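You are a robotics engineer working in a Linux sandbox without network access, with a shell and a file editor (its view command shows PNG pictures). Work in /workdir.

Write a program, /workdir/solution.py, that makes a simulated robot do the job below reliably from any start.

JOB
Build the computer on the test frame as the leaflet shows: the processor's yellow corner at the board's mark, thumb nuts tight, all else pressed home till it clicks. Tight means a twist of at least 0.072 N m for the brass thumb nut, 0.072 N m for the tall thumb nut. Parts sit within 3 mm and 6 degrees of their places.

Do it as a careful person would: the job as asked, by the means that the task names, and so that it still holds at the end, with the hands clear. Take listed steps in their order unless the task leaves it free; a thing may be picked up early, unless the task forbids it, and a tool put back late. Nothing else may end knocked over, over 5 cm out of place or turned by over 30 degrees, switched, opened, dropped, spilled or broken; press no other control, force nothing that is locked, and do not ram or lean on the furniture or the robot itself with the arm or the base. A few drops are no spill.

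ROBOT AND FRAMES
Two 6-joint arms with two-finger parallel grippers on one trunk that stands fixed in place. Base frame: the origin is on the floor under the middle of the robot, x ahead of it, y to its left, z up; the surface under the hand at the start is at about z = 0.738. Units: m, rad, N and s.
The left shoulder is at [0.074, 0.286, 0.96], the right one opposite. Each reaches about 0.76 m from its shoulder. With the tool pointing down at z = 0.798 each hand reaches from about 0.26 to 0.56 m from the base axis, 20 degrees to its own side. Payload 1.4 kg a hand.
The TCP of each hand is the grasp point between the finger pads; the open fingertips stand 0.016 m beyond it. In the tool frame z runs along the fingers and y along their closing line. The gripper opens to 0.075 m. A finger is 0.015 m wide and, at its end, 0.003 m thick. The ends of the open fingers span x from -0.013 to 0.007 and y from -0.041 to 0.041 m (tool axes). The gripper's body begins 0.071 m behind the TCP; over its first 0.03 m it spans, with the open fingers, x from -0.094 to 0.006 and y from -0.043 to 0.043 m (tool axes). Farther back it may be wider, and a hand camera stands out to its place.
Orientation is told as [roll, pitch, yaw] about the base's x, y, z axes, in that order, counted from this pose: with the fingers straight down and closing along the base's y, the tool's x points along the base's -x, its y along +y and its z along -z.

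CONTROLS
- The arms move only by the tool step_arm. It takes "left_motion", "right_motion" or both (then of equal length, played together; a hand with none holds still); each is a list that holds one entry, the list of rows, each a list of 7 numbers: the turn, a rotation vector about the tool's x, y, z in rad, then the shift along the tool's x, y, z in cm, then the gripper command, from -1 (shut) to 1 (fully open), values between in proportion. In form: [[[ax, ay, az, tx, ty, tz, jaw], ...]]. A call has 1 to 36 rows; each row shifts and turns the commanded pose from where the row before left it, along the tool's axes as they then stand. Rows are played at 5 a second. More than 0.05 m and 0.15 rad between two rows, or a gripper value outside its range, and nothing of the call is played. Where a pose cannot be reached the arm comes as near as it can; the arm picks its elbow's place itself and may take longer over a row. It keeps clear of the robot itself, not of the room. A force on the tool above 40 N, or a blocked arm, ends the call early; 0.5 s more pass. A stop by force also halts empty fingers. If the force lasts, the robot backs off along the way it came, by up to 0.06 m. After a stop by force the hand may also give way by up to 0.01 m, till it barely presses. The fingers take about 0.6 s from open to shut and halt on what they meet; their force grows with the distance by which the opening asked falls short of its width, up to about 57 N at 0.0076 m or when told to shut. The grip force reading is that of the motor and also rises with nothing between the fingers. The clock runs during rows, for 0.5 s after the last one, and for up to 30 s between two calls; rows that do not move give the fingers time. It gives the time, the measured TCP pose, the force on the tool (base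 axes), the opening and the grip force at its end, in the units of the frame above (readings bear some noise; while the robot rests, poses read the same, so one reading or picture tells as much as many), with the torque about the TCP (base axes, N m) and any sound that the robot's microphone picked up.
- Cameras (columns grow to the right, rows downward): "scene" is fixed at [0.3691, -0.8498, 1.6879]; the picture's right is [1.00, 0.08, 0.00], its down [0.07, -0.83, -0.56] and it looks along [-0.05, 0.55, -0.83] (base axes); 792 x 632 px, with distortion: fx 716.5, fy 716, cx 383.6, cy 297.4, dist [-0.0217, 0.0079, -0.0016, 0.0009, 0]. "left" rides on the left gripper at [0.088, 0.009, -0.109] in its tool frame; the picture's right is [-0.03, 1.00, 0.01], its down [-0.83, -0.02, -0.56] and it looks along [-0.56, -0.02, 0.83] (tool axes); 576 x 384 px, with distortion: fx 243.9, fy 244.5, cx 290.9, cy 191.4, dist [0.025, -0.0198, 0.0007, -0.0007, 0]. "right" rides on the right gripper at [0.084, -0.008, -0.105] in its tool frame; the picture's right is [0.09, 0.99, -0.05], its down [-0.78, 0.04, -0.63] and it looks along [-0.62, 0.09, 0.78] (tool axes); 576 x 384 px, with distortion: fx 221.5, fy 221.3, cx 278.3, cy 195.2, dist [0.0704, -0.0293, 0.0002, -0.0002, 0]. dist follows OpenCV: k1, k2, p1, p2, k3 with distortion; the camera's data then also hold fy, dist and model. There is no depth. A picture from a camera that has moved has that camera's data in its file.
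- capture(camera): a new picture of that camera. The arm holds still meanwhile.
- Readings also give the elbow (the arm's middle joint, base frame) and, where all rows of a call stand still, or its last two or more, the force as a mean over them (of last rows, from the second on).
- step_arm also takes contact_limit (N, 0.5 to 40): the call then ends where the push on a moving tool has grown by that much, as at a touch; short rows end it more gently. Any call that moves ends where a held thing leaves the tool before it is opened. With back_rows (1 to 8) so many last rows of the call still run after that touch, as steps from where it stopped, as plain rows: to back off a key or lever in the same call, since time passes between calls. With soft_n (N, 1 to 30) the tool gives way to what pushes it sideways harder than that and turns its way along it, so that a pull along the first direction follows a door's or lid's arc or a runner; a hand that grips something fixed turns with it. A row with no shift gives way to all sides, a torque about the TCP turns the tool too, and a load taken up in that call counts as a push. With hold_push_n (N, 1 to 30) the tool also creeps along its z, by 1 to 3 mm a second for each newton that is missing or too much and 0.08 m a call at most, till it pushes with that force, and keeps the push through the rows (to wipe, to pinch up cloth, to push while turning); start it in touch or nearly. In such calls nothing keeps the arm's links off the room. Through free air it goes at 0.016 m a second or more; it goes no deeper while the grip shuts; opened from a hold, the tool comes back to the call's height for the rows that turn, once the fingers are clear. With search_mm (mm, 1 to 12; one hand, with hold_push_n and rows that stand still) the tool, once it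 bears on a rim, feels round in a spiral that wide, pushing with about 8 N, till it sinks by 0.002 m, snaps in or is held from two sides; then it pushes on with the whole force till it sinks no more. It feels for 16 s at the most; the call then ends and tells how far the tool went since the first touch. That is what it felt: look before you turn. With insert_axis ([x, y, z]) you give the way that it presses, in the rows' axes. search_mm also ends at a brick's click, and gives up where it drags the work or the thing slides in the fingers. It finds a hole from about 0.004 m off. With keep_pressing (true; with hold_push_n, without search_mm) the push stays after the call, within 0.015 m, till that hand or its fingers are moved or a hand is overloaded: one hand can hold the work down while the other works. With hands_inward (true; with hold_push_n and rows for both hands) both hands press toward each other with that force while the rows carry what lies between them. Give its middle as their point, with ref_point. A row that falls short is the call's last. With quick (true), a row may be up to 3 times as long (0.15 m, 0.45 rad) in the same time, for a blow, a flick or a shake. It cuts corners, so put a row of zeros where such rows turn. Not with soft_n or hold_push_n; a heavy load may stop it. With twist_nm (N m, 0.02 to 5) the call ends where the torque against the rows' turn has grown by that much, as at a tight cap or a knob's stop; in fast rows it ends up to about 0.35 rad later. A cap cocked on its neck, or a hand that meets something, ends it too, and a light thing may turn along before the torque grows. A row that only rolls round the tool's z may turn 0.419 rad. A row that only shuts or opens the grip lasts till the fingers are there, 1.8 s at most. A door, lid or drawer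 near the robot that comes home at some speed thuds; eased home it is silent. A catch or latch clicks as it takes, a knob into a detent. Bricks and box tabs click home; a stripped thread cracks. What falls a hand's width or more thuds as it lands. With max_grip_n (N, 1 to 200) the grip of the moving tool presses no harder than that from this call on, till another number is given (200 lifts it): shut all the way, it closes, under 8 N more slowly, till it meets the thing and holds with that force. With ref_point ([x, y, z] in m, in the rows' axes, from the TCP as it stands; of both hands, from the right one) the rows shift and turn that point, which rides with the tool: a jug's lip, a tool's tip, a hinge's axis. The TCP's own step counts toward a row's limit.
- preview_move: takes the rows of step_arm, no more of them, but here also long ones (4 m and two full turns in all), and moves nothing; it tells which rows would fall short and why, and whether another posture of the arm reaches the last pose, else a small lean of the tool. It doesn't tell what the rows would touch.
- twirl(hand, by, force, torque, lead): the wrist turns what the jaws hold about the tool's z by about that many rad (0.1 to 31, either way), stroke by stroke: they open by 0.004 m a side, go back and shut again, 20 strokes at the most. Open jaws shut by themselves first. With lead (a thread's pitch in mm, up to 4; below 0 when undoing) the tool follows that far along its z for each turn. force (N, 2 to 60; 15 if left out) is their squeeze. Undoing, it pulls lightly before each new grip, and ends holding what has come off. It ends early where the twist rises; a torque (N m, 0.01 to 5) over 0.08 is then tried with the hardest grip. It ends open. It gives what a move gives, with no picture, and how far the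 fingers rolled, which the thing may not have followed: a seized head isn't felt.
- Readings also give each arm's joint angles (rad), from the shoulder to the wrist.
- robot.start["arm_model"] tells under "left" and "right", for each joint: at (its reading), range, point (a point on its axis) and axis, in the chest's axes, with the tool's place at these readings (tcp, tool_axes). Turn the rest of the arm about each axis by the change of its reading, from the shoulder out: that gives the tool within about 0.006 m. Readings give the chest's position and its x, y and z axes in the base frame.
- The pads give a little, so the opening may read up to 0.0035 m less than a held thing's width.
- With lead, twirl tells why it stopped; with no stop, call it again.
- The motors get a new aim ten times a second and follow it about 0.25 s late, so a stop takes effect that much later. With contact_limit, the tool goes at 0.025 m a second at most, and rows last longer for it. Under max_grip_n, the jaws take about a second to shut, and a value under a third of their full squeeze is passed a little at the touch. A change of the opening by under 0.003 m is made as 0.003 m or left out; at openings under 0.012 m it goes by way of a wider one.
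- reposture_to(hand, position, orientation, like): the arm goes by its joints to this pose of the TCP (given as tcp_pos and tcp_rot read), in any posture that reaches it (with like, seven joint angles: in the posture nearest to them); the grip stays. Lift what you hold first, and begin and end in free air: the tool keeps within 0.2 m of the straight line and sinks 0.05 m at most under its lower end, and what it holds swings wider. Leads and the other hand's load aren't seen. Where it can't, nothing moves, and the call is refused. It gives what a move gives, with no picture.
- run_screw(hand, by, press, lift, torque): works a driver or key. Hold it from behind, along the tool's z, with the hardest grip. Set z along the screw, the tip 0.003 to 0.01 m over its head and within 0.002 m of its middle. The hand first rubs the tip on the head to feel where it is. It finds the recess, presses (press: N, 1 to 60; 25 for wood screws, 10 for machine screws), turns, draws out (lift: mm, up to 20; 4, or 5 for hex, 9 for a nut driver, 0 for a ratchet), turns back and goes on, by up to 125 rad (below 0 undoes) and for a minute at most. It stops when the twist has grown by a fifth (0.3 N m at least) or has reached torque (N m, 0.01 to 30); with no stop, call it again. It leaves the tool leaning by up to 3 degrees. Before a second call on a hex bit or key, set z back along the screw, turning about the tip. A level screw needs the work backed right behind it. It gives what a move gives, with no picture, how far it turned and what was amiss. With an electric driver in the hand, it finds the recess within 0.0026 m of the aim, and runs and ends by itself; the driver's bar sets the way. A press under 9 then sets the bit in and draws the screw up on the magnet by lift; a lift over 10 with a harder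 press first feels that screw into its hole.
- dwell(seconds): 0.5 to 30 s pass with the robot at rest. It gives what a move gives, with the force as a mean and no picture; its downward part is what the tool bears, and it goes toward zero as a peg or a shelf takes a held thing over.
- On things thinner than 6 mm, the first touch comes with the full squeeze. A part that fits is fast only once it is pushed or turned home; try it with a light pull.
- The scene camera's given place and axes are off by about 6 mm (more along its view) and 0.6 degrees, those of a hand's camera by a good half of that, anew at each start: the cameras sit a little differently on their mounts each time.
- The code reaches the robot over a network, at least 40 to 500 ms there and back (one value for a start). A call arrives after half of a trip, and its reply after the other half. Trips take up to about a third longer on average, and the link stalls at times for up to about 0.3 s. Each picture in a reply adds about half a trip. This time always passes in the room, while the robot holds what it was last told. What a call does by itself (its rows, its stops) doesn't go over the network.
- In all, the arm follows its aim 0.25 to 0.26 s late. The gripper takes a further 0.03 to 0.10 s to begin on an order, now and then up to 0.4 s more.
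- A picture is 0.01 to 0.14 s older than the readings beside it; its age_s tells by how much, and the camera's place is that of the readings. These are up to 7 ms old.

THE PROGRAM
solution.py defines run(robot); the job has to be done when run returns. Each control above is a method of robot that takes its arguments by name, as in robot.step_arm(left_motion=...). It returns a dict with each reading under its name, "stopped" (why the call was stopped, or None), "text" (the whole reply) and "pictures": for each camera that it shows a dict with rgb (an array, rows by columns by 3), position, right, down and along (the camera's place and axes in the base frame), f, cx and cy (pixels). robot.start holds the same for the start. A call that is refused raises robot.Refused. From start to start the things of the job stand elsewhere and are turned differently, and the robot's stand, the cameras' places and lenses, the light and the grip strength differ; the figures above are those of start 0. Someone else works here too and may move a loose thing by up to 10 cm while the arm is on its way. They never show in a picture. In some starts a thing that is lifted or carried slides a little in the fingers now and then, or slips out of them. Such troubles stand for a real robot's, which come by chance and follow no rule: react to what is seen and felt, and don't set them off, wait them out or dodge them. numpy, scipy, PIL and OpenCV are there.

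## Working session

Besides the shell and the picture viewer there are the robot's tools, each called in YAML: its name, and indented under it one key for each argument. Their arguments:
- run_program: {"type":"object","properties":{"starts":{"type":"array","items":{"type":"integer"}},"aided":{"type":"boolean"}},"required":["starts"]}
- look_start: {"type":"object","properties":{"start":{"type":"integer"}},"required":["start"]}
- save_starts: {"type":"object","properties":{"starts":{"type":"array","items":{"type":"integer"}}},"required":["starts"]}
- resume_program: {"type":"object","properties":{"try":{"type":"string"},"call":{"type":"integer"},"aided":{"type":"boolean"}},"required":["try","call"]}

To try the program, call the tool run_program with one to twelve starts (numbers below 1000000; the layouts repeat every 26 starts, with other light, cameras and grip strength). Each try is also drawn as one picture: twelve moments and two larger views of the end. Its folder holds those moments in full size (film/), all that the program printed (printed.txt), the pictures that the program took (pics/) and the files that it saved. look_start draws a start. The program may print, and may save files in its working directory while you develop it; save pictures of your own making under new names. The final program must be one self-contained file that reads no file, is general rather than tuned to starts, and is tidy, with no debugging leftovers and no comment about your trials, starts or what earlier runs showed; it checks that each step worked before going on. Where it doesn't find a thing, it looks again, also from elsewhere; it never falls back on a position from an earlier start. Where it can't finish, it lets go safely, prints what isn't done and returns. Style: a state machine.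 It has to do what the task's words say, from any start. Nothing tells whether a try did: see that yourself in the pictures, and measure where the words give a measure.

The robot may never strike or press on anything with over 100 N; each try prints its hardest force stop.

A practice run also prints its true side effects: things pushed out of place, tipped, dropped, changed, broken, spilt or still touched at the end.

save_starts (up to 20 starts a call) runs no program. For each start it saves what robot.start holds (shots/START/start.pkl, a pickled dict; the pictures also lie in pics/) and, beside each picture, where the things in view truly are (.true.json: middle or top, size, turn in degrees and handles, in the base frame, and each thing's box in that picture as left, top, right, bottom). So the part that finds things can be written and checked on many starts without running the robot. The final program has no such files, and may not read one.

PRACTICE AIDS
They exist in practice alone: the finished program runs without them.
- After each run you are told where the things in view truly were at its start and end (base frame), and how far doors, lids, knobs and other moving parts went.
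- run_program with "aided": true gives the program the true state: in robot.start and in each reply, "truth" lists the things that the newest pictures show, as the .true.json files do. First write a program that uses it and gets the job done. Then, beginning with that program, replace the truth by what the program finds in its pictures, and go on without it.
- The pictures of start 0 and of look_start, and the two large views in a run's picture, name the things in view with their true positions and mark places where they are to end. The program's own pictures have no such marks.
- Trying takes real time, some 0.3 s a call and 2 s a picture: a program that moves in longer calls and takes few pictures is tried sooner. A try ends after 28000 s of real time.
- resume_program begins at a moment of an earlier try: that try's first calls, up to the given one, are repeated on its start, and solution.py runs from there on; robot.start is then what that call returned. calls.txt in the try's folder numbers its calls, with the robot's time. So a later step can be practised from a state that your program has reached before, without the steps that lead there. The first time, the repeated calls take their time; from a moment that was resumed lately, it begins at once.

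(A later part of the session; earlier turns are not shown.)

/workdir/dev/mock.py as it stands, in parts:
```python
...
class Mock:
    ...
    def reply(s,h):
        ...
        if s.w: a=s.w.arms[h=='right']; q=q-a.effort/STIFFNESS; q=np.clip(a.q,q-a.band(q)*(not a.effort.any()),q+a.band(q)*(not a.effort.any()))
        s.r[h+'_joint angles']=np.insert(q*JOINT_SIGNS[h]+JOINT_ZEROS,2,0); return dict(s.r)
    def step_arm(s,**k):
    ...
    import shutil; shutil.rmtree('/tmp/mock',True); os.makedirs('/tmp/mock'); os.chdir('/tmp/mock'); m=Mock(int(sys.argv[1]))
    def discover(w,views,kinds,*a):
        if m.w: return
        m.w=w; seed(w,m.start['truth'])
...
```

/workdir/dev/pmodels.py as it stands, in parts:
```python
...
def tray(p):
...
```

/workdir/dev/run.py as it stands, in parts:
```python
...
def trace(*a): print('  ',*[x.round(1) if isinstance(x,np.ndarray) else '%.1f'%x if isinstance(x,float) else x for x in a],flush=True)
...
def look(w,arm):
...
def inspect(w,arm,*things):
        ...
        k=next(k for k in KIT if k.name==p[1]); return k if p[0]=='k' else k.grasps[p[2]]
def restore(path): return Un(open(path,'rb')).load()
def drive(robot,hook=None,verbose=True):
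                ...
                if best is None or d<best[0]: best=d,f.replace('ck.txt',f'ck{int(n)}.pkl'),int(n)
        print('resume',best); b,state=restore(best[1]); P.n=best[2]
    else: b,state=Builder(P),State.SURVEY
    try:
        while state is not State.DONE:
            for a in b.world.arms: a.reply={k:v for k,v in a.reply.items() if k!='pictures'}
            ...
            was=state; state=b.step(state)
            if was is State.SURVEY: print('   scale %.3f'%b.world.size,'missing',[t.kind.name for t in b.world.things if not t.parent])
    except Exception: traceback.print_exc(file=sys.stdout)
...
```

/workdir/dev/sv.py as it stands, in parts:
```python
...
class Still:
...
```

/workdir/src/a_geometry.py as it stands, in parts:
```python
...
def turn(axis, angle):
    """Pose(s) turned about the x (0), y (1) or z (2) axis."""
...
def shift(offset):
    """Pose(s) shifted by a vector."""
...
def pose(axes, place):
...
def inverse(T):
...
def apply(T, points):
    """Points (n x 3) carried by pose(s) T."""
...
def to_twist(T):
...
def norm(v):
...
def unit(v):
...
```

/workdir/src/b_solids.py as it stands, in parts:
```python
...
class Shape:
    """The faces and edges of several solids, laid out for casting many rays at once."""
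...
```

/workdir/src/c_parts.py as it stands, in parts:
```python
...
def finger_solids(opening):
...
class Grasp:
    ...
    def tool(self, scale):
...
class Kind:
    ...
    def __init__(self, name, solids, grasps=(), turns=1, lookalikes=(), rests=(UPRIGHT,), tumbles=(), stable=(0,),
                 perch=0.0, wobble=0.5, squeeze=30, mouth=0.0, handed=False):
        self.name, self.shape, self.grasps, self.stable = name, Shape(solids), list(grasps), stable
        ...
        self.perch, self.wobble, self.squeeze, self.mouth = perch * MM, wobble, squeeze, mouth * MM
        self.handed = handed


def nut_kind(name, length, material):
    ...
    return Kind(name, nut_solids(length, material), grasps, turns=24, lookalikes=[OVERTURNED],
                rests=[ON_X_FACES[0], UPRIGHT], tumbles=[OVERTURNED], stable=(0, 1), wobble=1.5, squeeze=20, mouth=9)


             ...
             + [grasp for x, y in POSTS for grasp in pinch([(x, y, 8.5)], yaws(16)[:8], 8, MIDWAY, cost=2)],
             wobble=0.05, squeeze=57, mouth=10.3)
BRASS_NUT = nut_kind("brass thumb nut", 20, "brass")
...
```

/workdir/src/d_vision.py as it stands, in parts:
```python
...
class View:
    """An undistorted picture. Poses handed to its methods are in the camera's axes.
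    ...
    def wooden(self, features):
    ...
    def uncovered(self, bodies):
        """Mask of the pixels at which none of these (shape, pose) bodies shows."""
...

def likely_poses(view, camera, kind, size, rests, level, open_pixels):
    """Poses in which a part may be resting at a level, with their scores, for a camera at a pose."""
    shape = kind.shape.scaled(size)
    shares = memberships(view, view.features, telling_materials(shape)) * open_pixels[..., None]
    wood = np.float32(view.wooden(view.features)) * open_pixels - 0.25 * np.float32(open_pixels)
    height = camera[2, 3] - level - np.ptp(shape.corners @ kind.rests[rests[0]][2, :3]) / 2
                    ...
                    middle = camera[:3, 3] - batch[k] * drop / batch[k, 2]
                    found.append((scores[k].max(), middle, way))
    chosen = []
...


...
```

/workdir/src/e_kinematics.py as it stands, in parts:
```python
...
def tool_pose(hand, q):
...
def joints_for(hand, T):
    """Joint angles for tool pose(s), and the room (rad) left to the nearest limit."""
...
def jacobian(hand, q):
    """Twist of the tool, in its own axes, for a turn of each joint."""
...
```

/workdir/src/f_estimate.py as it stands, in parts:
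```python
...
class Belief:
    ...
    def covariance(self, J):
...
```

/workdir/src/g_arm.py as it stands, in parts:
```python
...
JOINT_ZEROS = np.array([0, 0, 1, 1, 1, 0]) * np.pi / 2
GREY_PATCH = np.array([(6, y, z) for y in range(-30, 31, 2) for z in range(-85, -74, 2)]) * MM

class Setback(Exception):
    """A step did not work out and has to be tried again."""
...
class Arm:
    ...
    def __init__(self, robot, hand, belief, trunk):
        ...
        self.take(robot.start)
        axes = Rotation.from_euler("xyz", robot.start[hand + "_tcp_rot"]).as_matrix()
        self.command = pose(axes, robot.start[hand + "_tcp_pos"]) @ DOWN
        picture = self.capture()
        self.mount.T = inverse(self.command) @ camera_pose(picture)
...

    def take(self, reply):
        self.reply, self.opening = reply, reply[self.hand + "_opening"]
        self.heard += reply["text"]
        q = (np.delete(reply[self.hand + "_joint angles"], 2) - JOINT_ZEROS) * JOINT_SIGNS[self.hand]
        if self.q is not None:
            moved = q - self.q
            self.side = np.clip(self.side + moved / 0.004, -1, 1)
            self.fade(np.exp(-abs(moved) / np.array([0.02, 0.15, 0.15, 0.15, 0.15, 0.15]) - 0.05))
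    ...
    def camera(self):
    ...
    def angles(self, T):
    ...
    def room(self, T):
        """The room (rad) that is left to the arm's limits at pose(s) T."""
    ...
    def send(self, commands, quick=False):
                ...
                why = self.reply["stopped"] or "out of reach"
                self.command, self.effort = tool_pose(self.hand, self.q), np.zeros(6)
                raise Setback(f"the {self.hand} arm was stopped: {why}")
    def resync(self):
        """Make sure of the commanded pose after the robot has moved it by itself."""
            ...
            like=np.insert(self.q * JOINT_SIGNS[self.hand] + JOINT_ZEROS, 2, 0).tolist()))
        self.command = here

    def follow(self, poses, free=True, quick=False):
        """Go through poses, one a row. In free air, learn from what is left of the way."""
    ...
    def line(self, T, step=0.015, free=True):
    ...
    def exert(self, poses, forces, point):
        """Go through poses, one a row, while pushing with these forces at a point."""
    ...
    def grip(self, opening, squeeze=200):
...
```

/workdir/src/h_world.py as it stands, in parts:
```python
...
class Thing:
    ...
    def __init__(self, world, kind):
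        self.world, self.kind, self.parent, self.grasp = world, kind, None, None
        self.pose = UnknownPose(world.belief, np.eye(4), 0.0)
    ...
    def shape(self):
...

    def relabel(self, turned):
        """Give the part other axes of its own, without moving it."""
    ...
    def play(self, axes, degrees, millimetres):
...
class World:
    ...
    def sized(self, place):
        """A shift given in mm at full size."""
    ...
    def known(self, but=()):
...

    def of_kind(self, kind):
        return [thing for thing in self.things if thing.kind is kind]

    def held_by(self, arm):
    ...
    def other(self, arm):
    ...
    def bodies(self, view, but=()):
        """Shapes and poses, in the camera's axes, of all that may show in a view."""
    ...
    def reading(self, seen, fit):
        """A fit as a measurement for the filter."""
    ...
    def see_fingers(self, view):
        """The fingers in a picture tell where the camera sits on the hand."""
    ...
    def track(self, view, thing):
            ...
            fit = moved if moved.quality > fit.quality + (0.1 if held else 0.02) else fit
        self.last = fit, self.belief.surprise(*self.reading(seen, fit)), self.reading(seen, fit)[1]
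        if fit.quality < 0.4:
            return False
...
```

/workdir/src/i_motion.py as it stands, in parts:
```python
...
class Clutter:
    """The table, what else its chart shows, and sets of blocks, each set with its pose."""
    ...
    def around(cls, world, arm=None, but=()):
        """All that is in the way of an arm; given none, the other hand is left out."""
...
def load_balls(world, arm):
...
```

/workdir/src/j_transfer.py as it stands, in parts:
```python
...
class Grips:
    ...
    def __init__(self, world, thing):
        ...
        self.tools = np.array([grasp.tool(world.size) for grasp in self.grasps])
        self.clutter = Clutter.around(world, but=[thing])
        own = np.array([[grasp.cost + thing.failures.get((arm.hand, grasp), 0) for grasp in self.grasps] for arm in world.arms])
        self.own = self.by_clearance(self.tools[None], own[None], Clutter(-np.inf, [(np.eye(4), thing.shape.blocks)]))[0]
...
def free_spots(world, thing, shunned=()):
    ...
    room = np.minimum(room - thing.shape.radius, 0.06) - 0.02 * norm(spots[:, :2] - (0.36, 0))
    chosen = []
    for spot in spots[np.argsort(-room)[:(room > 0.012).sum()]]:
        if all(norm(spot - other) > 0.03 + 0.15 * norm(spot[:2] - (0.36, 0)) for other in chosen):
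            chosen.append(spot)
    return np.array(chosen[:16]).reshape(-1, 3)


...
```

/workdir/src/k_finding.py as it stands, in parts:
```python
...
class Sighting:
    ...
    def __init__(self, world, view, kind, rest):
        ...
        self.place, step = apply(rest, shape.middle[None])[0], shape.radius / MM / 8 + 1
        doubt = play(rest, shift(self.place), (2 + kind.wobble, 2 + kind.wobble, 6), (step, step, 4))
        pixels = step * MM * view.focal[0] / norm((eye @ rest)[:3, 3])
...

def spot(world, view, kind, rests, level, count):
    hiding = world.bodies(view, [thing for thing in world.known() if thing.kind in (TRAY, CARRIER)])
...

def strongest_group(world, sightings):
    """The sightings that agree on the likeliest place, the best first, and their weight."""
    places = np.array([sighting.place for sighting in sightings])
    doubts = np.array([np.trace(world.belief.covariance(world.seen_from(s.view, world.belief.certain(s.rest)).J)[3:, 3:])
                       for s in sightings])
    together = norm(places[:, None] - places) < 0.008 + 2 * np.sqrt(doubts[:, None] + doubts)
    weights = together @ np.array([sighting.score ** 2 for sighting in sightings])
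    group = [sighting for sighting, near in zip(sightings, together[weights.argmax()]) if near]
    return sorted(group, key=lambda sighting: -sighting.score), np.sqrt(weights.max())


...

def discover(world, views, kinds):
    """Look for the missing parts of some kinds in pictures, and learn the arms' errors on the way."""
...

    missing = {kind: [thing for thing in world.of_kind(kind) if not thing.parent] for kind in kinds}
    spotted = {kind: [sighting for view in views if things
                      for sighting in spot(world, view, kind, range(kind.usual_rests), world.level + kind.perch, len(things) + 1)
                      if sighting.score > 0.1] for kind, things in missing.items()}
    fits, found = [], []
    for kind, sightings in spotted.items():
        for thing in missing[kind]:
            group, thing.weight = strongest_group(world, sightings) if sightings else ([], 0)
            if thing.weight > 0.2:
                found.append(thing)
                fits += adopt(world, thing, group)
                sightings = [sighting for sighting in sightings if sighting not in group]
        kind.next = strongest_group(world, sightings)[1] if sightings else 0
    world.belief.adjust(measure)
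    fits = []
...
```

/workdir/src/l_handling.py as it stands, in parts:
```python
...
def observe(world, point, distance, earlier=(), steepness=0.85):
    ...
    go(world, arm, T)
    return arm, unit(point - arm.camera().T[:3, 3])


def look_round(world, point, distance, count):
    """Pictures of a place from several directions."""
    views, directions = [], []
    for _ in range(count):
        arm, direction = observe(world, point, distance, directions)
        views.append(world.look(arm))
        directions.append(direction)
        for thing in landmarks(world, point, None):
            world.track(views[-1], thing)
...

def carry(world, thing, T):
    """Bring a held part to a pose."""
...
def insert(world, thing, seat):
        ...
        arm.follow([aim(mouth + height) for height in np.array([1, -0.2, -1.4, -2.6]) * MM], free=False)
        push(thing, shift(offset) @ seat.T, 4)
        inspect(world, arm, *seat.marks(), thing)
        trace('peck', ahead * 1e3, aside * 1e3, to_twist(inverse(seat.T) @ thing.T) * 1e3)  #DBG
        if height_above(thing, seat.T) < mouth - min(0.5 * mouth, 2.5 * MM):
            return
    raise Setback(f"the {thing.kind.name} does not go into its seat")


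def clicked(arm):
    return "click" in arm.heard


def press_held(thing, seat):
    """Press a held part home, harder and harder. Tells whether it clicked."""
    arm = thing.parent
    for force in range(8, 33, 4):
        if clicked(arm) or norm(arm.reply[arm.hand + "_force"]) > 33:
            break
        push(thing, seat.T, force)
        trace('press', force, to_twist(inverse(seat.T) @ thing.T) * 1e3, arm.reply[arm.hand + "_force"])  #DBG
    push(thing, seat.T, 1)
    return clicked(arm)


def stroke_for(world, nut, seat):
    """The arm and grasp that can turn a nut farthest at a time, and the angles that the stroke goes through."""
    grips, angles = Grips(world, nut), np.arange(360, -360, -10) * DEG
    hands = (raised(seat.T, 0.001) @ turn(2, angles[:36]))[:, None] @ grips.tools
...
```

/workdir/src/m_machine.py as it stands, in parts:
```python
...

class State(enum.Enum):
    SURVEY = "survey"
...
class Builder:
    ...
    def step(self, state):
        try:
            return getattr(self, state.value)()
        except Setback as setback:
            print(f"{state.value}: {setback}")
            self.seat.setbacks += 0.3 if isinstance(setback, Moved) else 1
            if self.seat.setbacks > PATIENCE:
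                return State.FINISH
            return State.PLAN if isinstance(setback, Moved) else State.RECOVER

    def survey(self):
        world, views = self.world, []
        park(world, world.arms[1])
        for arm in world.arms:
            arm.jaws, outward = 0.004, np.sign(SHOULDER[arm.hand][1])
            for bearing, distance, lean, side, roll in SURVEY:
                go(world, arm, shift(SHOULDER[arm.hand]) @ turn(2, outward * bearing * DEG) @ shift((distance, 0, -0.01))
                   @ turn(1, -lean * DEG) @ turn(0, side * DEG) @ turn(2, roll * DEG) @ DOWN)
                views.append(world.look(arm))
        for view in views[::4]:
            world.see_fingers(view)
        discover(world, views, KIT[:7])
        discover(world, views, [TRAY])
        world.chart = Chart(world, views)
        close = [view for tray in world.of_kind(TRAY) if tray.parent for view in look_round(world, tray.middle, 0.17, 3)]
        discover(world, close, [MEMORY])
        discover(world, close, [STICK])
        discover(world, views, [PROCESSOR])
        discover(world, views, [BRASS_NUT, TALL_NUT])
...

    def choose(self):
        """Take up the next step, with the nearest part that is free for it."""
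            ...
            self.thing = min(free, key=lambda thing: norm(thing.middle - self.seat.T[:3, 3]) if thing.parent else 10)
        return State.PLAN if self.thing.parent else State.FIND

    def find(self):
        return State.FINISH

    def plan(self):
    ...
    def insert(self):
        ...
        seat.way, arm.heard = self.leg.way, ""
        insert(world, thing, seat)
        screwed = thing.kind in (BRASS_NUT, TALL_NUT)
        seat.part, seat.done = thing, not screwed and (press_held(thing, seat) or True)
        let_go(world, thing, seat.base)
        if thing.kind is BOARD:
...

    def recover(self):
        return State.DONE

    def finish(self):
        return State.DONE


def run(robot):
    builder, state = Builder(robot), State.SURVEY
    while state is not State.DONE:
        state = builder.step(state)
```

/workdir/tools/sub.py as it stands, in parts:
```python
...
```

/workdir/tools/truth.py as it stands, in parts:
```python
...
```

View /workdir/v/a.png

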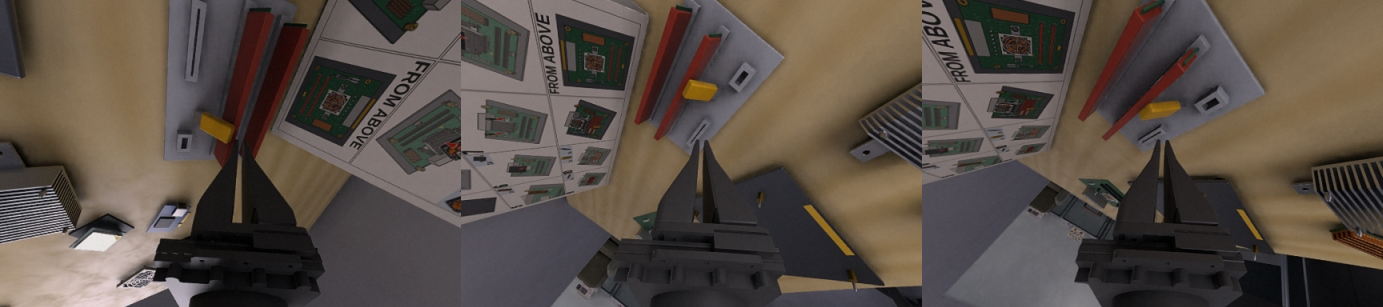

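```bash
cd /workdir && python - <<'E'
import sys; sys.path.insert(0,'tools')
from sub import sub
# finer joint readings
sub('g','''        q = (np.delete(reply[self.hand + "_joint angles"], 2) - JOINT_ZEROS) * JOINT_SIGNS[self.hand]
''','''        q = (np.delete(reply[self.hand + "_joint angles"], 2) - JOINT_ZEROS) * JOINT_SIGNS[self.hand]
        J, miss = jacobian(self.hand, q), to_twist(inverse(tool_pose(self.hand, q)) @ self.read_pose())
        q = q + J.T @ np.linalg.solve(J @ J.T + np.diag(np.repeat(POSE_NOISE, 3) ** 2), miss)
''')
sub('g','''        axes = Rotation.from_euler("xyz", robot.start[hand + "_tcp_rot"]).as_matrix()
        self.command = pose(axes, robot.start[hand + "_tcp_pos"]) @ DOWN
''','''        self.command, self.stopped = self.read_pose(), False
''')
sub('g','''    def take(self, reply):
''','''    def read_pose(self):
        axes = Rotation.from_euler("xyz", self.reply[self.hand + "_tcp_rot"]).as_matrix()
        return pose(axes, self.reply[self.hand + "_tcp_pos"]) @ DOWN

    def take(self, reply):
        """Note a reply. Its coarse joint angles are refined by its tool pose."""
''')
sub('g','GREY_PATCH =','POSE_NOISE = (1.3, 0.16)  # of the tool\'s turn (rad) and place (m), for each radian of noise in the joint angles\nGREY_PATCH =')
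sub('g','self.command, self.effort = tool_pose(self.hand, self.q), np.zeros(6)','self.command, self.effort, self.stopped = tool_pose(self.hand, self.q), np.zeros(6), True')
sub('g','        self.command = here\n','        self.command, self.stopped = here, False\n')
# spotting
sub('d','def likely_poses(view, camera, kind, size, rests, level, open_pixels):\n    """Poses in which a part may be resting at a level, with their scores, for a camera at a pose."""',
 'def likely_poses(view, camera, kind, size, rests, level, open_pixels, ground):\n    """Poses in which a part may be resting at a level, the likeliest first, for a camera at a pose.\n\n    The part has to show at open pixels, with some pixels of ground about it."""')
sub('d','wood = np.float32(view.wooden(view.features)) * open_pixels - 0.25 * np.float32(open_pixels)','wood = (np.float32(ground) - np.float32(0.25)) * open_pixels')
sub('d','found.append((scores[k].max(), middle, way))','found.append((scores[k].max(), middle, way, rest))')
sub('d','''    chosen = []
    for score, middle, way in sorted(found, key=lambda entry: -entry[0]):
        if score > 0.2 and all(norm((middle - other) @ way[:3, :3] / (shape.high - shape.low + 0.02)) > 0.4 for other in chosen):
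            chosen.append(middle)
            yield shift(middle) @ way @ shift(-shape.middle), score
''','''    chosen = {rest: [] for rest in rests}
    for score, middle, way, rest in sorted(found, key=lambda entry: -entry[0]):
        if score > 0.2 and all(norm((middle - other) @ way[:3, :3] / (shape.high - shape.low + 0.02)) > 0.4 for other in chosen[rest]):
            chosen[rest].append(middle)
            yield shift(middle) @ way @ shift(-shape.middle)
''')
s=open('src/k_finding.py').read()
a=s.index('def spot('); b=s.index('def strongest_group')
s=s[:a]+'''def spot(world, view, kind, count, strayed):
    """The likeliest sightings of a kind of part. One that has strayed may lie in any way, off its holder."""
    open_pixels = view.uncovered(world.bodies(view, [thing for thing in world.known() if thing.kind in (TRAY, CARRIER)]))
    ground = view.wooden(view.features) | (open_pixels > view.uncovered(world.bodies(view)))
    rests = {kind.perch: range(kind.usual_rests)} | ({0.0: range(len(kind.rests))} if strayed else {})
    for perch, numbers in rests.items():
        poses = likely_poses(view, view.arm.camera().T, kind, world.size, numbers, world.level + perch * world.size, open_pixels, ground)
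        sightings = [Sighting(world, view, kind, rest) for rest in itertools.islice(poses, count * len(numbers))]
        yield from (sighting for sighting in sightings if sighting.score > 0.1)


'''+s[b:]
open('src/k_finding.py','w').write(s)
sub('k','''        doubt = play(rest, shift(self.place)''','''        self.extent = np.cov(apply(rest, shape.corners).T)
        doubt = play(rest, shift(self.place)''')
sub('k','''"""The sightings that agree on the likeliest place, the best first, and their weight."""
    places = np.array([sighting.place for sighting in sightings])
''','''"""The sightings that agree on the likeliest pose, the best first; their weight; and those of other places."""
    places, extents = np.array([s.place for s in sightings]), np.array([s.extent.ravel() for s in sightings])
''')
sub('k','''    weights = together @ np.array([sighting.score ** 2 for sighting in sightings])
    group = [sighting for sighting, near in zip(sightings, together[weights.argmax()]) if near]
    return sorted(group, key=lambda sighting: -sighting.score), np.sqrt(weights.max())
''','''    alike = together & (norm(extents[:, None] - extents) < 0.5 * norm(extents)) & (abs(places[:, None, 2] - places[:, 2]) < 0.003)
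    weights = alike @ np.array([sighting.score ** 2 for sighting in sightings])
    group = sorted(itertools.compress(sightings, alike[weights.argmax()]), key=lambda sighting: -sighting.score)
    return group, np.sqrt(weights.max()), list(itertools.compress(sightings, ~together[weights.argmax()]))
''')
sub('k','def discover(world, views, kinds):','def discover(world, views, kinds, strayed=False):')
sub('k','''    spotted = {kind: [sighting for view in views if things
                      for sighting in spot(world, view, kind, range(kind.usual_rests), world.level + kind.perch, len(things) + 1)
                      if sighting.score > 0.1] for kind, things in missing.items()}
''','''    spotted = {kind: [sighting for view in views for sighting in spot(world, view, kind, len(things) + 1, strayed)]
               for kind, things in missing.items() if things}
''')
sub('k','''            group, thing.weight = strongest_group(world, sightings) if sightings else ([], 0)
            if thing.weight > 0.2:''','''            group, weight, sightings = strongest_group(world, sightings) if sightings else ([], 0, [])
            thing.weight = weight  #DBG
            if weight > 0.2:''')
sub('k','''                sightings = [sighting for sighting in sightings if sighting not in group]
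        kind.next = strongest_group(world, sightings)[1] if sightings else 0
''','''        kind.next = strongest_group(world, sightings)[1] if sightings else 0  #DBG
''')
sub('h','self.reading(seen, fit)[1]\n','self.reading(seen, fit)[1]  #DBG\n')
sub('h','''    def relabel(self, turned):''','''    def lose(self):
        """Forget the pose, but for a hint of where to look."""
        self.hint, self.parent = np.r_[self.middle[:2], self.world.level + 0.01], None

    def relabel(self, turned):''')
sub('h','self.world, self.kind, self.parent, self.grasp = world, kind, None, None','self.world, self.kind = world, kind\n        self.parent = self.grasp = self.hint = None')
# planner with the true hold
sub('j','''        self.clutter = Clutter.around(world, but=[thing])
        own =''','''        if isinstance(thing.parent, Arm):
            self.tools[self.grasps.index(thing.grasp)] = inverse(thing.pose.T)
        self.clutter = Clutter.around(world, but=[thing])
        own =''')
# handling
s=open('src/l_handling.py').read()
a=s.index("        push(thing, shift(offset) @ seat.T, 4)"); b=s.index('def stroke_for')
s=s[:a]+'''        push(thing, shift(offset) @ seat.T, 4)
        inspect(world, arm, *seat.marks(), thing)
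        trace('peck', ahead * 1e3, aside * 1e3, to_twist(inverse(seat.T) @ thing.T) * 1e3)  #DBG
        if thing.kind.clicks and press_held(thing, shift(offset) @ seat.T):
            return True
        if height_above(thing, seat.T) < mouth - min(0.5 * mouth, 2.5 * MM):
            return False
    raise Setback(f"the {thing.kind.name} does not go into its seat")


def clicked(arm):
    return "click" in arm.heard


def press_held(thing, T):
    """Press a held part toward a pose, harder and harder. Tells whether it clicked."""
    arm = thing.parent
    for force in range(8, 33, 4):
        if clicked(arm) or norm(arm.reply[arm.hand + "_force"]) > 33:
            break
        push(thing, T, force)
        trace('press', force, to_twist(inverse(T) @ thing.T)[3:] * 1e3)  #DBG
    push(thing, T, 1)
    return clicked(arm)


'''+s[b:]
open('src/l_handling.py','w').write(s)
sub('c','mouth=0.0, handed=False):','mouth=0.0, clicks=True, handed=False):')
sub('c','self.handed = handed','self.clicks, self.handed = clicks, handed')
sub('c','squeeze=20, mouth=9)','squeeze=20, mouth=9,\n                clicks=False)')
sub('c','squeeze=57, mouth=10.3)','squeeze=57, mouth=10.3, clicks=False)')
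s=open('src/m_machine.py').read()
a=s.index('    def survey(self):'); b=s.index('    def choose(self):')
s=s[:a]+'''    def survey(self):
        """Look over the whole table for all that is missing."""
        world, again = self.world, self.world.chart is not None
        views = look_over_table(world)
        for view in views[::4]:
            world.see_fingers(view)
        discover(world, views, KIT[:7], again)
        discover(world, views, [TRAY])
        world.chart = Chart(world, views)
        close = [view for tray in world.of_kind(TRAY) if tray.parent and not again for view in look_round(world, tray.middle, 0.19, 3)]
        for kinds in ([MEMORY], [STICK]):
            discover(world, close or views, kinds, again)
        for kinds in ([PROCESSOR], [BRASS_NUT, TALL_NUT]):
            discover(world, views, kinds, again)
        world.chart = Chart(world, views + close)
        return State.CHOOSE

'''+s[b:]
open('src/m_machine.py','w').write(s)
sub('m','''class State(enum.Enum):''','''def look_over_table(world):
    views = []
    for arm in world.arms:
        park(world, world.other(arm))
        arm.jaws, outward = 0.004, np.sign(SHOULDER[arm.hand][1])
        for bearing, distance, lean, side, roll in SURVEY:
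            travel(world, arm, shift(SHOULDER[arm.hand]) @ turn(2, outward * bearing * DEG) @ shift((distance, 0, -0.01))
                   @ turn(1, -lean * DEG) @ turn(0, side * DEG) @ turn(2, roll * DEG) @ DOWN)
            views.append(world.look(arm))
    return views


class State(enum.Enum):''')
sub('m','''        return State.PLAN if self.thing.parent else State.FIND

    def find(self):
        return State.FINISH
''','''        if self.thing.parent and self.thing.kind in (BRASS_NUT, TALL_NUT):
            self.thing.lose()
        return State.PLAN if self.thing.parent else State.FIND

    def find(self):
        """Look closely round the place where a part was last seen."""
        world, thing, views = self.world, self.thing, []
        for distance in (0.17, 0.24) if thing.hint is not None else ():
            views += look_round(world, thing.hint, distance, 2, views)
            discover(world, views, [thing], strayed=True)
            if thing.parent:
                return State.PLAN if thing.kind is self.seat.kind else State.CHOOSE
        self.seat.setbacks += 3
        return State.SURVEY
''')
sub('m','''        try:
            return getattr(self, state.value)()
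''','''        if self.seat and self.seat.setbacks > PATIENCE:
            state = State.FINISH
        try:
            return getattr(self, state.value)()
''')
sub('m','''            if self.seat.setbacks > PATIENCE:
                return State.FINISH
''','')
sub('m','''        insert(world, thing, seat)
        screwed = thing.kind in (BRASS_NUT, TALL_NUT)
        seat.part, seat.done = thing, not screwed and (press_held(thing, seat) or True)
''','''        home = insert(world, thing, seat)
        screwed = thing.kind in (BRASS_NUT, TALL_NUT)
        seat.part, seat.done = thing, not screwed and (home or True)
''')
sub('m','''    def recover(self):
        return State.DONE
''','''    def recover(self):
        """Get the hands clear, and see what has become of the part."""
        world, thing = self.world, self.thing
        for arm in sorted(world.arms, key=lambda arm: thing.parent is arm):
            withdraw(world, arm)
        if isinstance(thing.parent, Arm):
            return State.PLAN
        if thing.parent:
            thing.lose()
        return State.FIND
''')
# discover takes things
s=open('src/m_machine.py').read()
s=s.replace('discover(world, views, KIT[:7], again)','discover(world, views, world.things[:7], again)').replace('discover(world, views, [TRAY])','discover(world, views, world.of_kind(TRAY))').replace('views, kinds, again)','views, world.of_kind(*kinds), again)')
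open('src/m_machine.py','w').write(s)
sub('h','''    def of_kind(self, kind):
        return [thing for thing in self.things if thing.kind is kind]''','''    def of_kind(self, *kinds):
        return [thing for thing in self.things if thing.kind in kinds]''')
sub('k','def discover(world, views, kinds, strayed=False):\n    """Look for the missing parts of some kinds in pictures,','def discover(world, views, wanted, strayed=False):\n    """Look in pictures for those of some things that are missing,')
sub('k','missing = {kind: [thing for thing in world.of_kind(kind) if not thing.parent] for kind in kinds}','missing = {kind: [thing for thing in wanted if thing.kind is kind and not thing.parent] for kind in KIT}')
sub('l','''def look_round(world, point, distance, count):
    """Pictures of a place from several directions."""
    views, directions = [], []
    for _ in range(count):
        arm, direction = observe(world, point, distance, directions)
        views.append(world.look(arm))
        directions.append(direction)
''','''def look_round(world, point, distance, count, earlier=()):
    """Pictures of a place from several new directions."""
    views = []
    for _ in range(count):
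        directions = [unit(point - view.arm.camera().T[:3, 3]) for view in [*earlier, *views]]
        views.append(world.look(observe(world, point, distance, directions)))
''')
sub('l','''    return arm, unit(point - arm.camera().T[:3, 3])''','    return arm')
sub('l','def carry(world, thing, T):','''def withdraw(world, arm):
    """After a mishap: let go of whatever is not properly held, and back off from all that is close."""
    thing = world.held_by(arm)
    if thing and arm.opening < 1 * MM:
        thing.lose()
    if not world.held_by(arm) and not arm.jaws:
        arm.grip(arm.opening + 0.01)
    clutter, balls = Clutter.around(world, arm), load_balls(world, arm)
    if clutter.gap(arm.T, balls) < 0.02:
        ways = np.array([arm.T, backed_off(arm.T), arm.T @ shift((0, 0, -0.05)), lifted(arm, arm.T, arm.T[2, 3] + 0.035)])
        arm.line(ways[np.argmax(clutter.gap(ways, balls, 0.05) - (arm.room(ways) < 0))], 0.008, free=False)
    if arm.stopped:
        arm.resync()


def carry(world, thing, T):''')
sub('dev/run.py',"            if was is State.SURVEY:","            if was is State.FIND and b.thing.parent: print('   found',(b.thing.middle*1e3).round(),'up',b.thing.T[2,:3].round(1),'w%.2f c%.0f'%(b.thing.weight,b.thing.certainty))\n            if was is State.SURVEY:")
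sub('dev/run.py',"P.n=best[2]\n","P.n=best[2]\n        for o in b.world.things+b.world.arms+b.seats+[b]:\n            for k,v in DEFAULTS.items(): o.__dict__.setdefault(k,v)\n")
sub('dev/run.py',"def restore(","DEFAULTS=dict(hint=None,stopped=False)\ndef restore(")
E
cat > solution.py <<'E'
import sys; sys.path[:0]=['/workdir/dev']
from run import *
def probe(b,seat):
    w=b.world; arm,grasp,angles=stroke_for(w,seat.part,seat); hand=lambda a:seat.T@turn(2,a)@grasp.tool(w.size); a0=angles[0]
    arm.jaws=gape(w,grasp); go(w,arm,backed_off(hand(a0))); core.advance(w,arm,seat.base,lambda:hand(a0),backed_off)
    for sq,step,n in ((20,.05,10),(20,.2,5)):
        arm.grip(0,sq); o=[]
        for k in range(1,n+1):
            arm.follow([hand(a0-k*step)],free=False); o.append('%.0f/%.1f'%((joints_for(arm.hand,arm.command)[0]-arm.q-arm.bias)[5]*1e3,arm.opening*1e3))
        print('probe',sq,step,*o); arm.grip(gape(w,grasp)); arm.line(hand(a0))
    arm.line(backed_off(arm.T))
def hook(b,state):
    if state is State.CHOOSE and b.thing.kind in (BRASS_NUT,TALL_NUT): probe(b,b.seat)
    if state is State.TIGHTEN: probe(b,b.seat)
    if b.seat and b.seat.setbacks>2.5: return State.DONE
core.PECKS=core.PECKS[:6]
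def run(robot): drive(robot,hook)
E
sed -i 's/if state is State.CHOOSE and b.thing.kind/if state is State.CHOOSE and b.thing and b.thing.kind/' solution.py; python dev/mock.py 6 | grep -v '^$' | tail -8
```

```text
@44 t86 real1 CHOOSE  
@44 t86 real1 PLAN mainboard 
@44 t86 real1 TAKE mainboard 0.1 L0[0,74,21]=
@60 t125 real1 INSERT mainboard 
insert: the mainboard cannot be brought there as it sits in the fingers
@60 t125 real1 PLAN mainboard 
@60 t125 real1 FINISH mainboard 
END @60 t125 real1 
```

```bash
cd /workdir && python - <<'E'
import sys; sys.path.insert(0,'tools')
from sub import sub
sub('dev/mock.py',"+JOINT_ZEROS,2,0); return dict(s.r)","+JOINT_ZEROS,2,0); T=tool_pose(h,q)@DOWN; s.r[h+'_tcp_pos']=T[:3,3]; s.r[h+'_tcp_rot']=Rotation.from_matrix(T[:3,:3]).as_euler('xyz'); return dict(s.r)")
sub('dev/mock.py',"""    def discover(w,views,kinds,*a):
        if m.w: return""","""    def discover(w,views,things,*a,**k):
        for t in things:
            if not t.parent and t.hint is not None: t.parent=w.table; t.weight=1
        if m.w: return""")
E
python dev/mock.py 6 | grep -v '^$' | tail -8
```

```text
@1115 t2023 real31 PLAN network card 
@1115 t2023 real34 TAKE network card 5.0 R110[4,26,22]=L10[0,-5,36]=
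@1120 t2033 real34 HAND_OVER network card 
@1129 t2057 real34 PLAN network card 
@1129 t2057 real34 INSERT network card 
@1146 t2088 real34 CHOOSE  
@1146 t2088 real34 FINISH network card 
END @1146 t2088 real34 
```

resume_program:
  try: "027_start6"
  call: 261
  aided: true

```text
start 6: the program ran to its end; ended at 551 s after 46 calls; force stops 0; side effects: none; picture: runs/029_start6/film.png
truly, at the start (base frame, m): test frame middle [0.456, 0.007, 0.766], turned 38.0 degrees; mainboard middle [0.498, 0.291, 0.764], turned -114.0 degrees; processor middle [0.409, -0.463, 0.761], turned -84.0 degrees; heat sink middle [0.68, -0.316, 0.766], turned -75.0 degrees; brass thumb nut middle [0.338, 0.143, 0.755], turned -166.0 degrees; brass thumb nut middle [0.375, 0.195, 0.755], turned -108.0 degrees; brass thumb nut middle [0.367, 0.291, 0.755], turned 96.0 degrees; brass thumb nut middle [0.215, -0.322, 0.755], turned 112.0 degrees; storage module middle [0.282, -0.407, 0.756], turned 78.0 degrees; tall thumb nut middle [0.252, -0.331, 0.755], turned 63.0 degrees; tall thumb nut middle [0.532, 0.425, 0.755], turned -149.0 degrees; cooling fan middle [0.37, -0.136, 0.756], turned -22.0 degrees; fan guard middle [0.281, -0.183, 0.754], turned -59.0 degrees; memory module middle [0.531, -0.258, 0.768], turned -108.0 degrees; memory module middle [0.561, -0.268, 0.768], turned 72.0 degrees; network card middle [0.418, -0.3, 0.753], turned 33.0 degrees
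truly, at the end (base frame, m): test frame middle [0.457, 0.006, 0.766], turned 38.0 degrees; mainboard middle [0.457, 0.005, 0.788], turned 38.0 degrees; processor middle [0.408, -0.462, 0.761], turned -84.0 degrees; heat sink middle [0.68, -0.316, 0.766], turned -75.0 degrees; brass thumb nut middle [0.444, -0.097, 0.784], turned -178.0 degrees; brass thumb nut middle [0.375, 0.195, 0.755], turned -108.0 degrees; brass thumb nut middle [0.367, 0.291, 0.755], turned 96.0 degrees; brass thumb nut middle [0.215, -0.322, 0.755], turned 112.0 degrees; storage module middle [0.282, -0.407, 0.756], turned 78.0 degrees; tall thumb nut middle [0.252, -0.331, 0.755], turned 63.0 degrees; tall thumb nut middle [0.532, 0.425, 0.755], turned -149.0 degrees; cooling fan middle [0.37, -0.136, 0.756], turned -22.0 degrees; fan guard middle [0.281, -0.183, 0.754], turned -59.0 degrees; memory module middle [0.531, -0.259, 0.768], turned -108.0 degrees; memory module middle [0.561, -0.268, 0.768], turned 72.0 degrees; network card middle [0.418, -0.3, 0.753], turned 33.0 degrees
```

```bash
cd /workdir && python tools/log.py 6
```

```text
runs/029_start6
resume (np.float64(0.003999999999999773), '/workdir/runs/027_start6/ck261.pkl', 261) #265 r mainb:70/2 #267 r mainb:67/2
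probe 20 0.05 -15/11.2 -8/11.0 -13/11.0 -6/11.0 -9/10.7 -16/10.7 -17/10.7 -14/10.7 -19/10.7 -20/11.0
probe 20 0.2 -6/10.7 -20/10.5 -21/11.0 -15/11.2 -17/11.0
@291 t524 real36 TAKE processor 0.2 R0[0,0,1]= #293 r/tora:67/1,netwo:76/6,slott:73/14,proce:77/6 #295 r proce:78/2 #297 r proce:74/5 #299 r proce:74/4
!! 300 ['stopped in row 3 (right hand): the held thing left the tool; the commanded pose is now the measured one']
take: the right arm was stopped: stopped in row 3 (right hand): the held thing left the tool; the commanded pose is now the measured one
@300 t539 real46 RECOVER processor
@303 t543 real48 FIND processor
found [402 -462 754] up [-0 0 1] w0.76 c279
@307 t550 real53 FINISH processor
END @307 t550 real53
```

```bash
cd /workdir && cat > solution.py <<'E'
import sys; sys.path[:0]=['/workdir/dev']
from run import *
def hook(b,state):
    if state is not State.CHOOSE: return
    w=b.world; F=w.of_kind(FRAME)[0]
    for arm in w.arms:
        u=unit((F.middle-SHOULDER[arm.hand])*(1,1,0)); o=[]; top=lambda:(F.T@w.sized((0,0,13.2)).T)[:3,3]-u*.035
        for lean,roll,op in ((0,0,.045),(0,0,.004),(35,0,.02),(35,90,.004),(35,-90,.004),(-25,90,.02)):
            R=turn(2,np.arctan2(u[1],u[0]))@(turn(1,-lean*DEG)@turn(2,roll*DEG) if lean>=0 else turn(2,roll*DEG)@turn(1,-lean*DEG))@DOWN; at=lambda h:shift(top()+UP*h)@R@shift((-.001,0,-.015))
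            if arm.room(at(.04))<.03: continue
            arm.jaws=op; go(w,arm,at(.04)); core.inspect(w,arm,F); arm.line(at(.008)); arm.line(at(-.002),.002,free=False)
            for _ in range(2): arm.exert([arm.T],[-3*UP],top())
            core.inspect(w,arm,F); X=inverse(F.T@w.sized((0,0,13.2)).T)@arm.T; p=apply(X,np.array([[.001,0,.015]]))[0]; B=Shape(finger_solids(arm.opening)).corners
            o.append('l%d r%d: %.1f/%.1f'%(lean,roll,p[2]*1e3,apply(X,B)[:,2].min()*1e3)+(' xup%.1f'%X[2,0] if lean else '')); arm.line(at(.04))
        print('touch',arm.hand,*o,'sd',np.sqrt(np.diag(w.belief.covariance(arm.mount.J)))[3:].round(4)*1e3)
    return State.DONE
def run(robot): drive(robot,hook)
E
python dev/mock.py 6 | grep -v '^$' | tail -4
```

```text
   scale 0.938 missing ['slotted stand', 'chip carrier']
touch left l0 r0: -2.4/-1.4 l0 r0: -2.4/-1.4 l35 r0: -2.2/-4.6 xup-0.6 l35 r90: -2.2/-3.9 xup0.0 l35 r-90: -2.0/-3.8 xup0.0 l-25 r90: -0.8/-2.2 xup0.4 sd [4. 4. 4.]
touch right l0 r0: -2.0/-1.0 l0 r0: -2.0/-1.1 l35 r0: -2.2/-4.6 xup-0.6 l35 r90: -2.1/-3.8 xup-0.0 l35 r-90: -2.1/-3.9 xup0.0 l-25 r90: -1.1/-2.5 xup0.4 sd [4. 4. 4.]
END @118 t215 real1 
```

run_program:
  starts: [6,15,16]
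  aided: true

```text
start 6: the program ran to its end; ended at 297 s after 149 calls; force stops 0; side effects: none; picture: runs/030_start6/film.png
truly, at the start (base frame, m): test frame middle [0.456, 0.007, 0.766], turned 38.0 degrees; mainboard middle [0.498, 0.291, 0.764], turned -114.0 degrees; processor middle [0.409, -0.463, 0.761], turned -84.0 degrees; heat sink middle [0.68, -0.316, 0.766], turned -75.0 degrees; brass thumb nut middle [0.338, 0.143, 0.755], turned -166.0 degrees; brass thumb nut middle [0.375, 0.195, 0.755], turned -108.0 degrees; brass thumb nut middle [0.367, 0.291, 0.755], turned 96.0 degrees; brass thumb nut middle [0.215, -0.322, 0.755], turned 112.0 degrees; storage module middle [0.282, -0.407, 0.756], turned 78.0 degrees; tall thumb nut middle [0.252, -0.331, 0.755], turned 63.0 degrees; tall thumb nut middle [0.532, 0.425, 0.755], turned -149.0 degrees; cooling fan middle [0.37, -0.136, 0.756], turned -22.0 degrees; fan guard middle [0.281, -0.183, 0.754], turned -59.0 degrees; memory module middle [0.531, -0.258, 0.768], turned -108.0 degrees; memory module middle [0.561, -0.268, 0.768], turned 72.0 degrees; network card middle [0.418, -0.3, 0.753], turned 33.0 degrees
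truly, at the end (base frame, m): test frame middle [0.456, 0.007, 0.766], turned 38.0 degrees; mainboard middle [0.498, 0.291, 0.764], turned -114.0 degrees; processor middle [0.409, -0.463, 0.761], turned -84.0 degrees; heat sink middle [0.68, -0.316, 0.766], turned -75.0 degrees; brass thumb nut middle [0.338, 0.143, 0.755], turned -166.0 degrees; brass thumb nut middle [0.375, 0.195, 0.755], turned -108.0 degrees; brass thumb nut middle [0.367, 0.291, 0.755], turned 96.0 degrees; brass thumb nut middle [0.215, -0.322, 0.755], turned 112.0 degrees; storage module middle [0.282, -0.407, 0.756], turned 78.0 degrees; tall thumb nut middle [0.252, -0.331, 0.755], turned 63.0 degrees; tall thumb nut middle [0.532, 0.425, 0.755], turned -149.0 degrees; cooling fan middle [0.37, -0.136, 0.756], turned -22.0 degrees; fan guard middle [0.281, -0.183, 0.754], turned -59.0 degrees; memory module middle [0.531, -0.258, 0.768], turned -108.0 degrees; memory module middle [0.561, -0.268, 0.768], turned 72.0 degrees; network card middle [0.418, -0.3, 0.753], turned 33.0 degrees

start 15: the program ran to its end; ended at 282 s after 149 calls; force stops 0; side effects: none; picture: runs/030_start15/film.png
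truly, at the start (base frame, m): test frame middle [0.447, 0.011, 0.759], turned 157.0 degrees; mainboard middle [0.577, 0.265, 0.756], turned -27.0 degrees; processor middle [0.476, -0.305, 0.753], turned 129.0 degrees; heat sink middle [0.455, -0.214, 0.758], turned -99.0 degrees; brass thumb nut middle [0.328, -0.411, 0.747], turned 129.0 degrees; brass thumb nut middle [0.423, 0.176, 0.75], turned -47.0 degrees; brass thumb nut middle [0.429, 0.317, 0.747], turned -98.0 degrees; brass thumb nut middle [0.342, 0.214, 0.747], turned 131.0 degrees; storage module middle [0.363, -0.169, 0.748], turned 116.0 degrees; tall thumb nut middle [0.339, -0.301, 0.747], turned -61.0 degrees; tall thumb nut middle [0.436, 0.469, 0.747], turned 61.0 degrees; cooling fan middle [0.555, -0.428, 0.748], turned 99.0 degrees; fan guard middle [0.484, -0.477, 0.745], turned 121.0 degrees; memory module middle [0.636, -0.142, 0.761], turned 78.0 degrees; memory module middle [0.669, -0.149, 0.761], turned 78.0 degrees; network card middle [0.557, -0.319, 0.745], turned -122.0 degrees
truly, at the end (base frame, m): test frame middle [0.447, 0.011, 0.759], turned 157.0 degrees; mainboard middle [0.577, 0.265, 0.756], turned -27.0 degrees; processor middle [0.476, -0.305, 0.753], turned 129.0 degrees; heat sink middle [0.455, -0.214, 0.758], turned -99.0 degrees; brass thumb nut middle [0.423, 0.176, 0.75], turned -47.0 degrees; brass thumb nut middle [0.429, 0.317, 0.747], turned -98.0 degrees; brass thumb nut middle [0.342, 0.214, 0.747], turned 131.0 degrees; storage module middle [0.363, -0.169, 0.748], turned 116.0 degrees; tall thumb nut middle [0.436, 0.469, 0.747], turned 61.0 degrees; cooling fan middle [0.555, -0.428, 0.748], turned 99.0 degrees; fan guard middle [0.484, -0.477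, 0.745], turned 121.0 degrees; memory module middle [0.636, -0.142, 0.761], turned 78.0 degrees; memory module middle [0.669, -0.149, 0.761], turned 78.0 degrees; network card middle [0.557, -0.319, 0.745], turned -122.0 degrees; yellow boot stick middle [0.604, -0.157, 0.766], turned 75.0 degrees; slotted stand middle [0.631, -0.141, 0.747], turned -102.0 degrees

start 16: the program ran to its end; ended at 79 s after 44 calls; force stops 0; side effects: none; picture: runs/030_start16/film.png
truly, at the start (base frame, m): test frame middle [0.505, 0.079, 0.755], turned -109.0 degrees; mainboard middle [0.599, 0.394, 0.753], turned 113.0 degrees; processor middle [0.506, -0.54, 0.752], turned 94.0 degrees; heat sink middle [0.449, -0.127, 0.755], turned -17.0 degrees; brass thumb nut middle [0.346, 0.13, 0.744], turned -39.0 degrees; brass thumb nut middle [0.315, 0.177, 0.744], turned -137.0 degrees; brass thumb nut middle [0.46, 0.387, 0.744], turned 88.0 degrees; brass thumb nut middle [0.315, -0.179, 0.744], turned -25.0 degrees; storage module middle [0.352, -0.315, 0.745], turned -158.0 degrees; tall thumb nut middle [0.417, -0.202, 0.744], turned 18.0 degrees; tall thumb nut middle [0.39, 0.385, 0.744], turned 148.0 degrees; cooling fan middle [0.604, -0.356, 0.745], turned 79.0 degrees; fan guard middle [0.483, -0.373, 0.743], turned -40.0 degrees; memory module middle [0.59, -0.206, 0.757], turned 113.0 degrees; memory module middle [0.619, -0.194, 0.757], turned 113.0 degrees; network card middle [0.321, -0.1, 0.743], turned 91.0 degrees
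truly, at the end (base frame, m): test frame middle [0.505, 0.079, 0.755], turned -109.0 degrees; mainboard middle [0.599, 0.394, 0.753], turned 113.0 degrees; processor middle [0.506, -0.54, 0.752], turned 94.0 degrees; heat sink middle [0.449, -0.127, 0.755], turned -17.0 degrees; brass thumb nut middle [0.346, 0.13, 0.744], turned -39.0 degrees; brass thumb nut middle [0.315, 0.177, 0.744], turned -137.0 degrees; brass thumb nut middle [0.46, 0.387, 0.744], turned 88.0 degrees; brass thumb nut middle [0.315, -0.179, 0.744], turned -25.0 degrees; storage module middle [0.352, -0.315, 0.745], turned -158.0 degrees; tall thumb nut middle [0.417, -0.202, 0.744], turned 18.0 degrees; tall thumb nut middle [0.39, 0.385, 0.744], turned 148.0 degrees; cooling fan middle [0.604, -0.356, 0.745], turned 79.0 degrees; fan guard middle [0.483, -0.373, 0.743], turned -40.0 degrees; memory module middle [0.59, -0.206, 0.757], turned 113.0 degrees; memory module middle [0.619, -0.194, 0.757], turned 113.0 degrees; network card middle [0.321, -0.1, 0.743], turned 91.0 degrees
```

```bash
cd /workdir && grep -h "touch\|scale\|Error" runs/030*/printed.txt
```

```text
   scale 0.991 missing []
touch left l0 r0: -1.6/-0.7 l0 r0: -1.6/-0.6 l35 r0: 2.5/0.0 xup-0.6 l35 r90: 1.6/-0.1 xup-0.0 l35 r-90: 2.1/0.4 xup0.0 l-25 r90: 3.5/2.1 xup0.4 sd [0.8 0.5 0.7]
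touch right l0 r0: -1.7/-0.8 l0 r0: -1.6/-0.6 l35 r0: 1.7/-0.8 xup-0.6 l35 r90: 1.8/-0.2 xup-0.0 l35 r-90: 2.5/0.6 xup-0.0 l-25 r90: 3.1/1.7 xup0.4 sd [0.9 0.4 0.6]
ValueError: attempt to get argmax of an empty sequence
   scale 0.941 missing []
touch left l0 r0: -3.7/-2.7 l0 r0: -3.5/-2.5 l35 r0: 2.8/0.3 xup-0.6 l35 r90: 2.7/0.7 xup-0.0 l35 r-90: 2.4/0.4 xup-0.0 l-25 r90: 3.3/2.0 xup0.4 sd [0.9 0.4 0.6]
touch right l0 r0: 0.4/1.2 l0 r0: 0.0/1.0 l35 r0: 3.4/1.0 xup-0.6 l35 r90: 3.1/1.1 xup-0.0 l35 r-90: 3.3/1.3 xup-0.0 l-25 r90: 4.0/2.5 xup0.4 sd [0.9 0.3 0.5]
```

```bash
cd /workdir && grep "^29[89]\|^30[01]" runs/029_start6/moves.txt; tail -12 <(grep -v '^$' runs/030_start16/printed.txt) | cut -c1-200; python tools/o.py 2 1 027_start6:269:576,400,110 029_start6:299:576,400,110
```

```text
298 r q -378 766 28 -824 -35 490 | lag -3 10 8 -6 4 -4 | bias -1 -5 1 -1 0 -2 | op 34.0 F 1.8 0.0 2.4
300 r q -381 741 5 -773 -29 489 | lag 0 -52 -19 45 -1 -5 | bias -1 -5 1 -1 0 -2 | op 0.0 F -2.4 2.2 1.1
301 r q -379 740 7 -775 -29 489 | lag -1 1 -1 2 0 0 | bias -1 -5 1 -1 0 -2 | op 10.0 F -0.1 0.0 -0.2
                     ~~~~~~^^^^^^^
  File "/workdir/src/m_machine.py", line 67, in step
    return getattr(self, state.value)()
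           ~~~~~~~~~~~~~~~~~~~~~~~~~~^^
  File "/workdir/src/m_machine.py", line 81, in survey
    world.chart = Chart(world, views)
                  ~~~~~^^^^^^^^^^^^^^
  File "/workdir/src/k_finding.py", line 121, in __init__
    largest = np.argwhere(pieces == 1 + sizes[1:, cv2.CC_STAT_AREA].argmax())
                                        ~~~~~~~~~~~~~~~~~~~~~~~~~~~~~~~~~~^^
ValueError: attempt to get argmax of an empty sequence
END @44 t79 real58 
```

View /workdir/v/a.png

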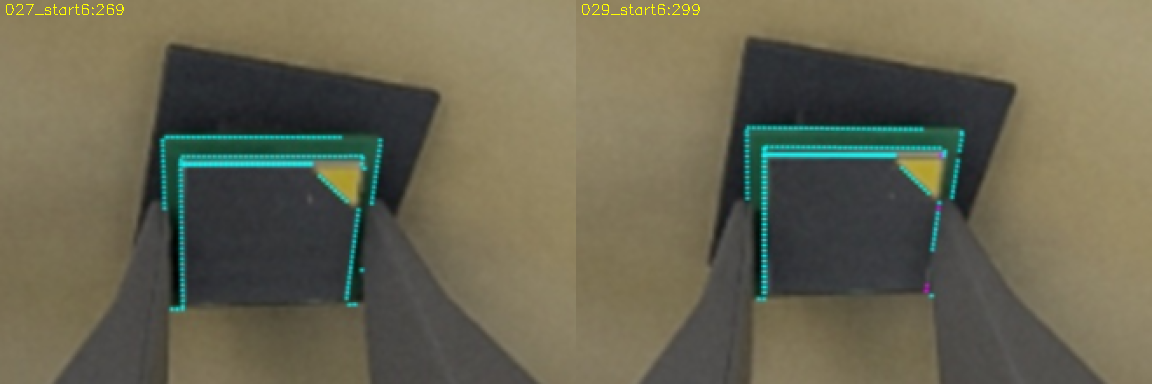

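```bash
cd /workdir && python tools/mont.py v/a.png 4 0.55 $(ls runs/030_start16/pics/*.png | sed -n '4p;5p;9p;20p'); cat > /tmp/c.py <<'E'
import sys; sys.path[:0]=['/workdir/dev']
from reach import *
import json
w=World(Still(start(16)),KIT)
for a in w.arms:
    print(a.tint)
    for f in sorted(glob.glob(f'runs/030_start16/pics/*{a.hand}.png'))[1::3]:
        p=dict(start(16)['pictures'][a.hand],rgb=cv2.imread(f)[:,:,::-1]); v=View(p,a.tint,a.wood); print(v.wood,v.wooden(v.features).mean())
E
python /tmp/c.py
```

```text
[0.9877 1.0073 1.0051]
[ 4.55  0.11 -0.33] 0.0009629991319444445
[ 4.55  0.11 -0.33] 0.0007911964699074075
[ 4.55  0.11 -0.33] 0.0005967881944444445
[ 4.55  0.11 -0.33] 0.0008816189236111111
[0.9627 1.0273 1.0099]
[ 4.55  0.11 -0.33] 0.0008138020833333334
[ 4.55  0.11 -0.33] 0.00011302806712962963
[ 4.55  0.11 -0.33] 0.0006374782986111111
[ 4.55  0.11 -0.33] 0.001103153935185185
```

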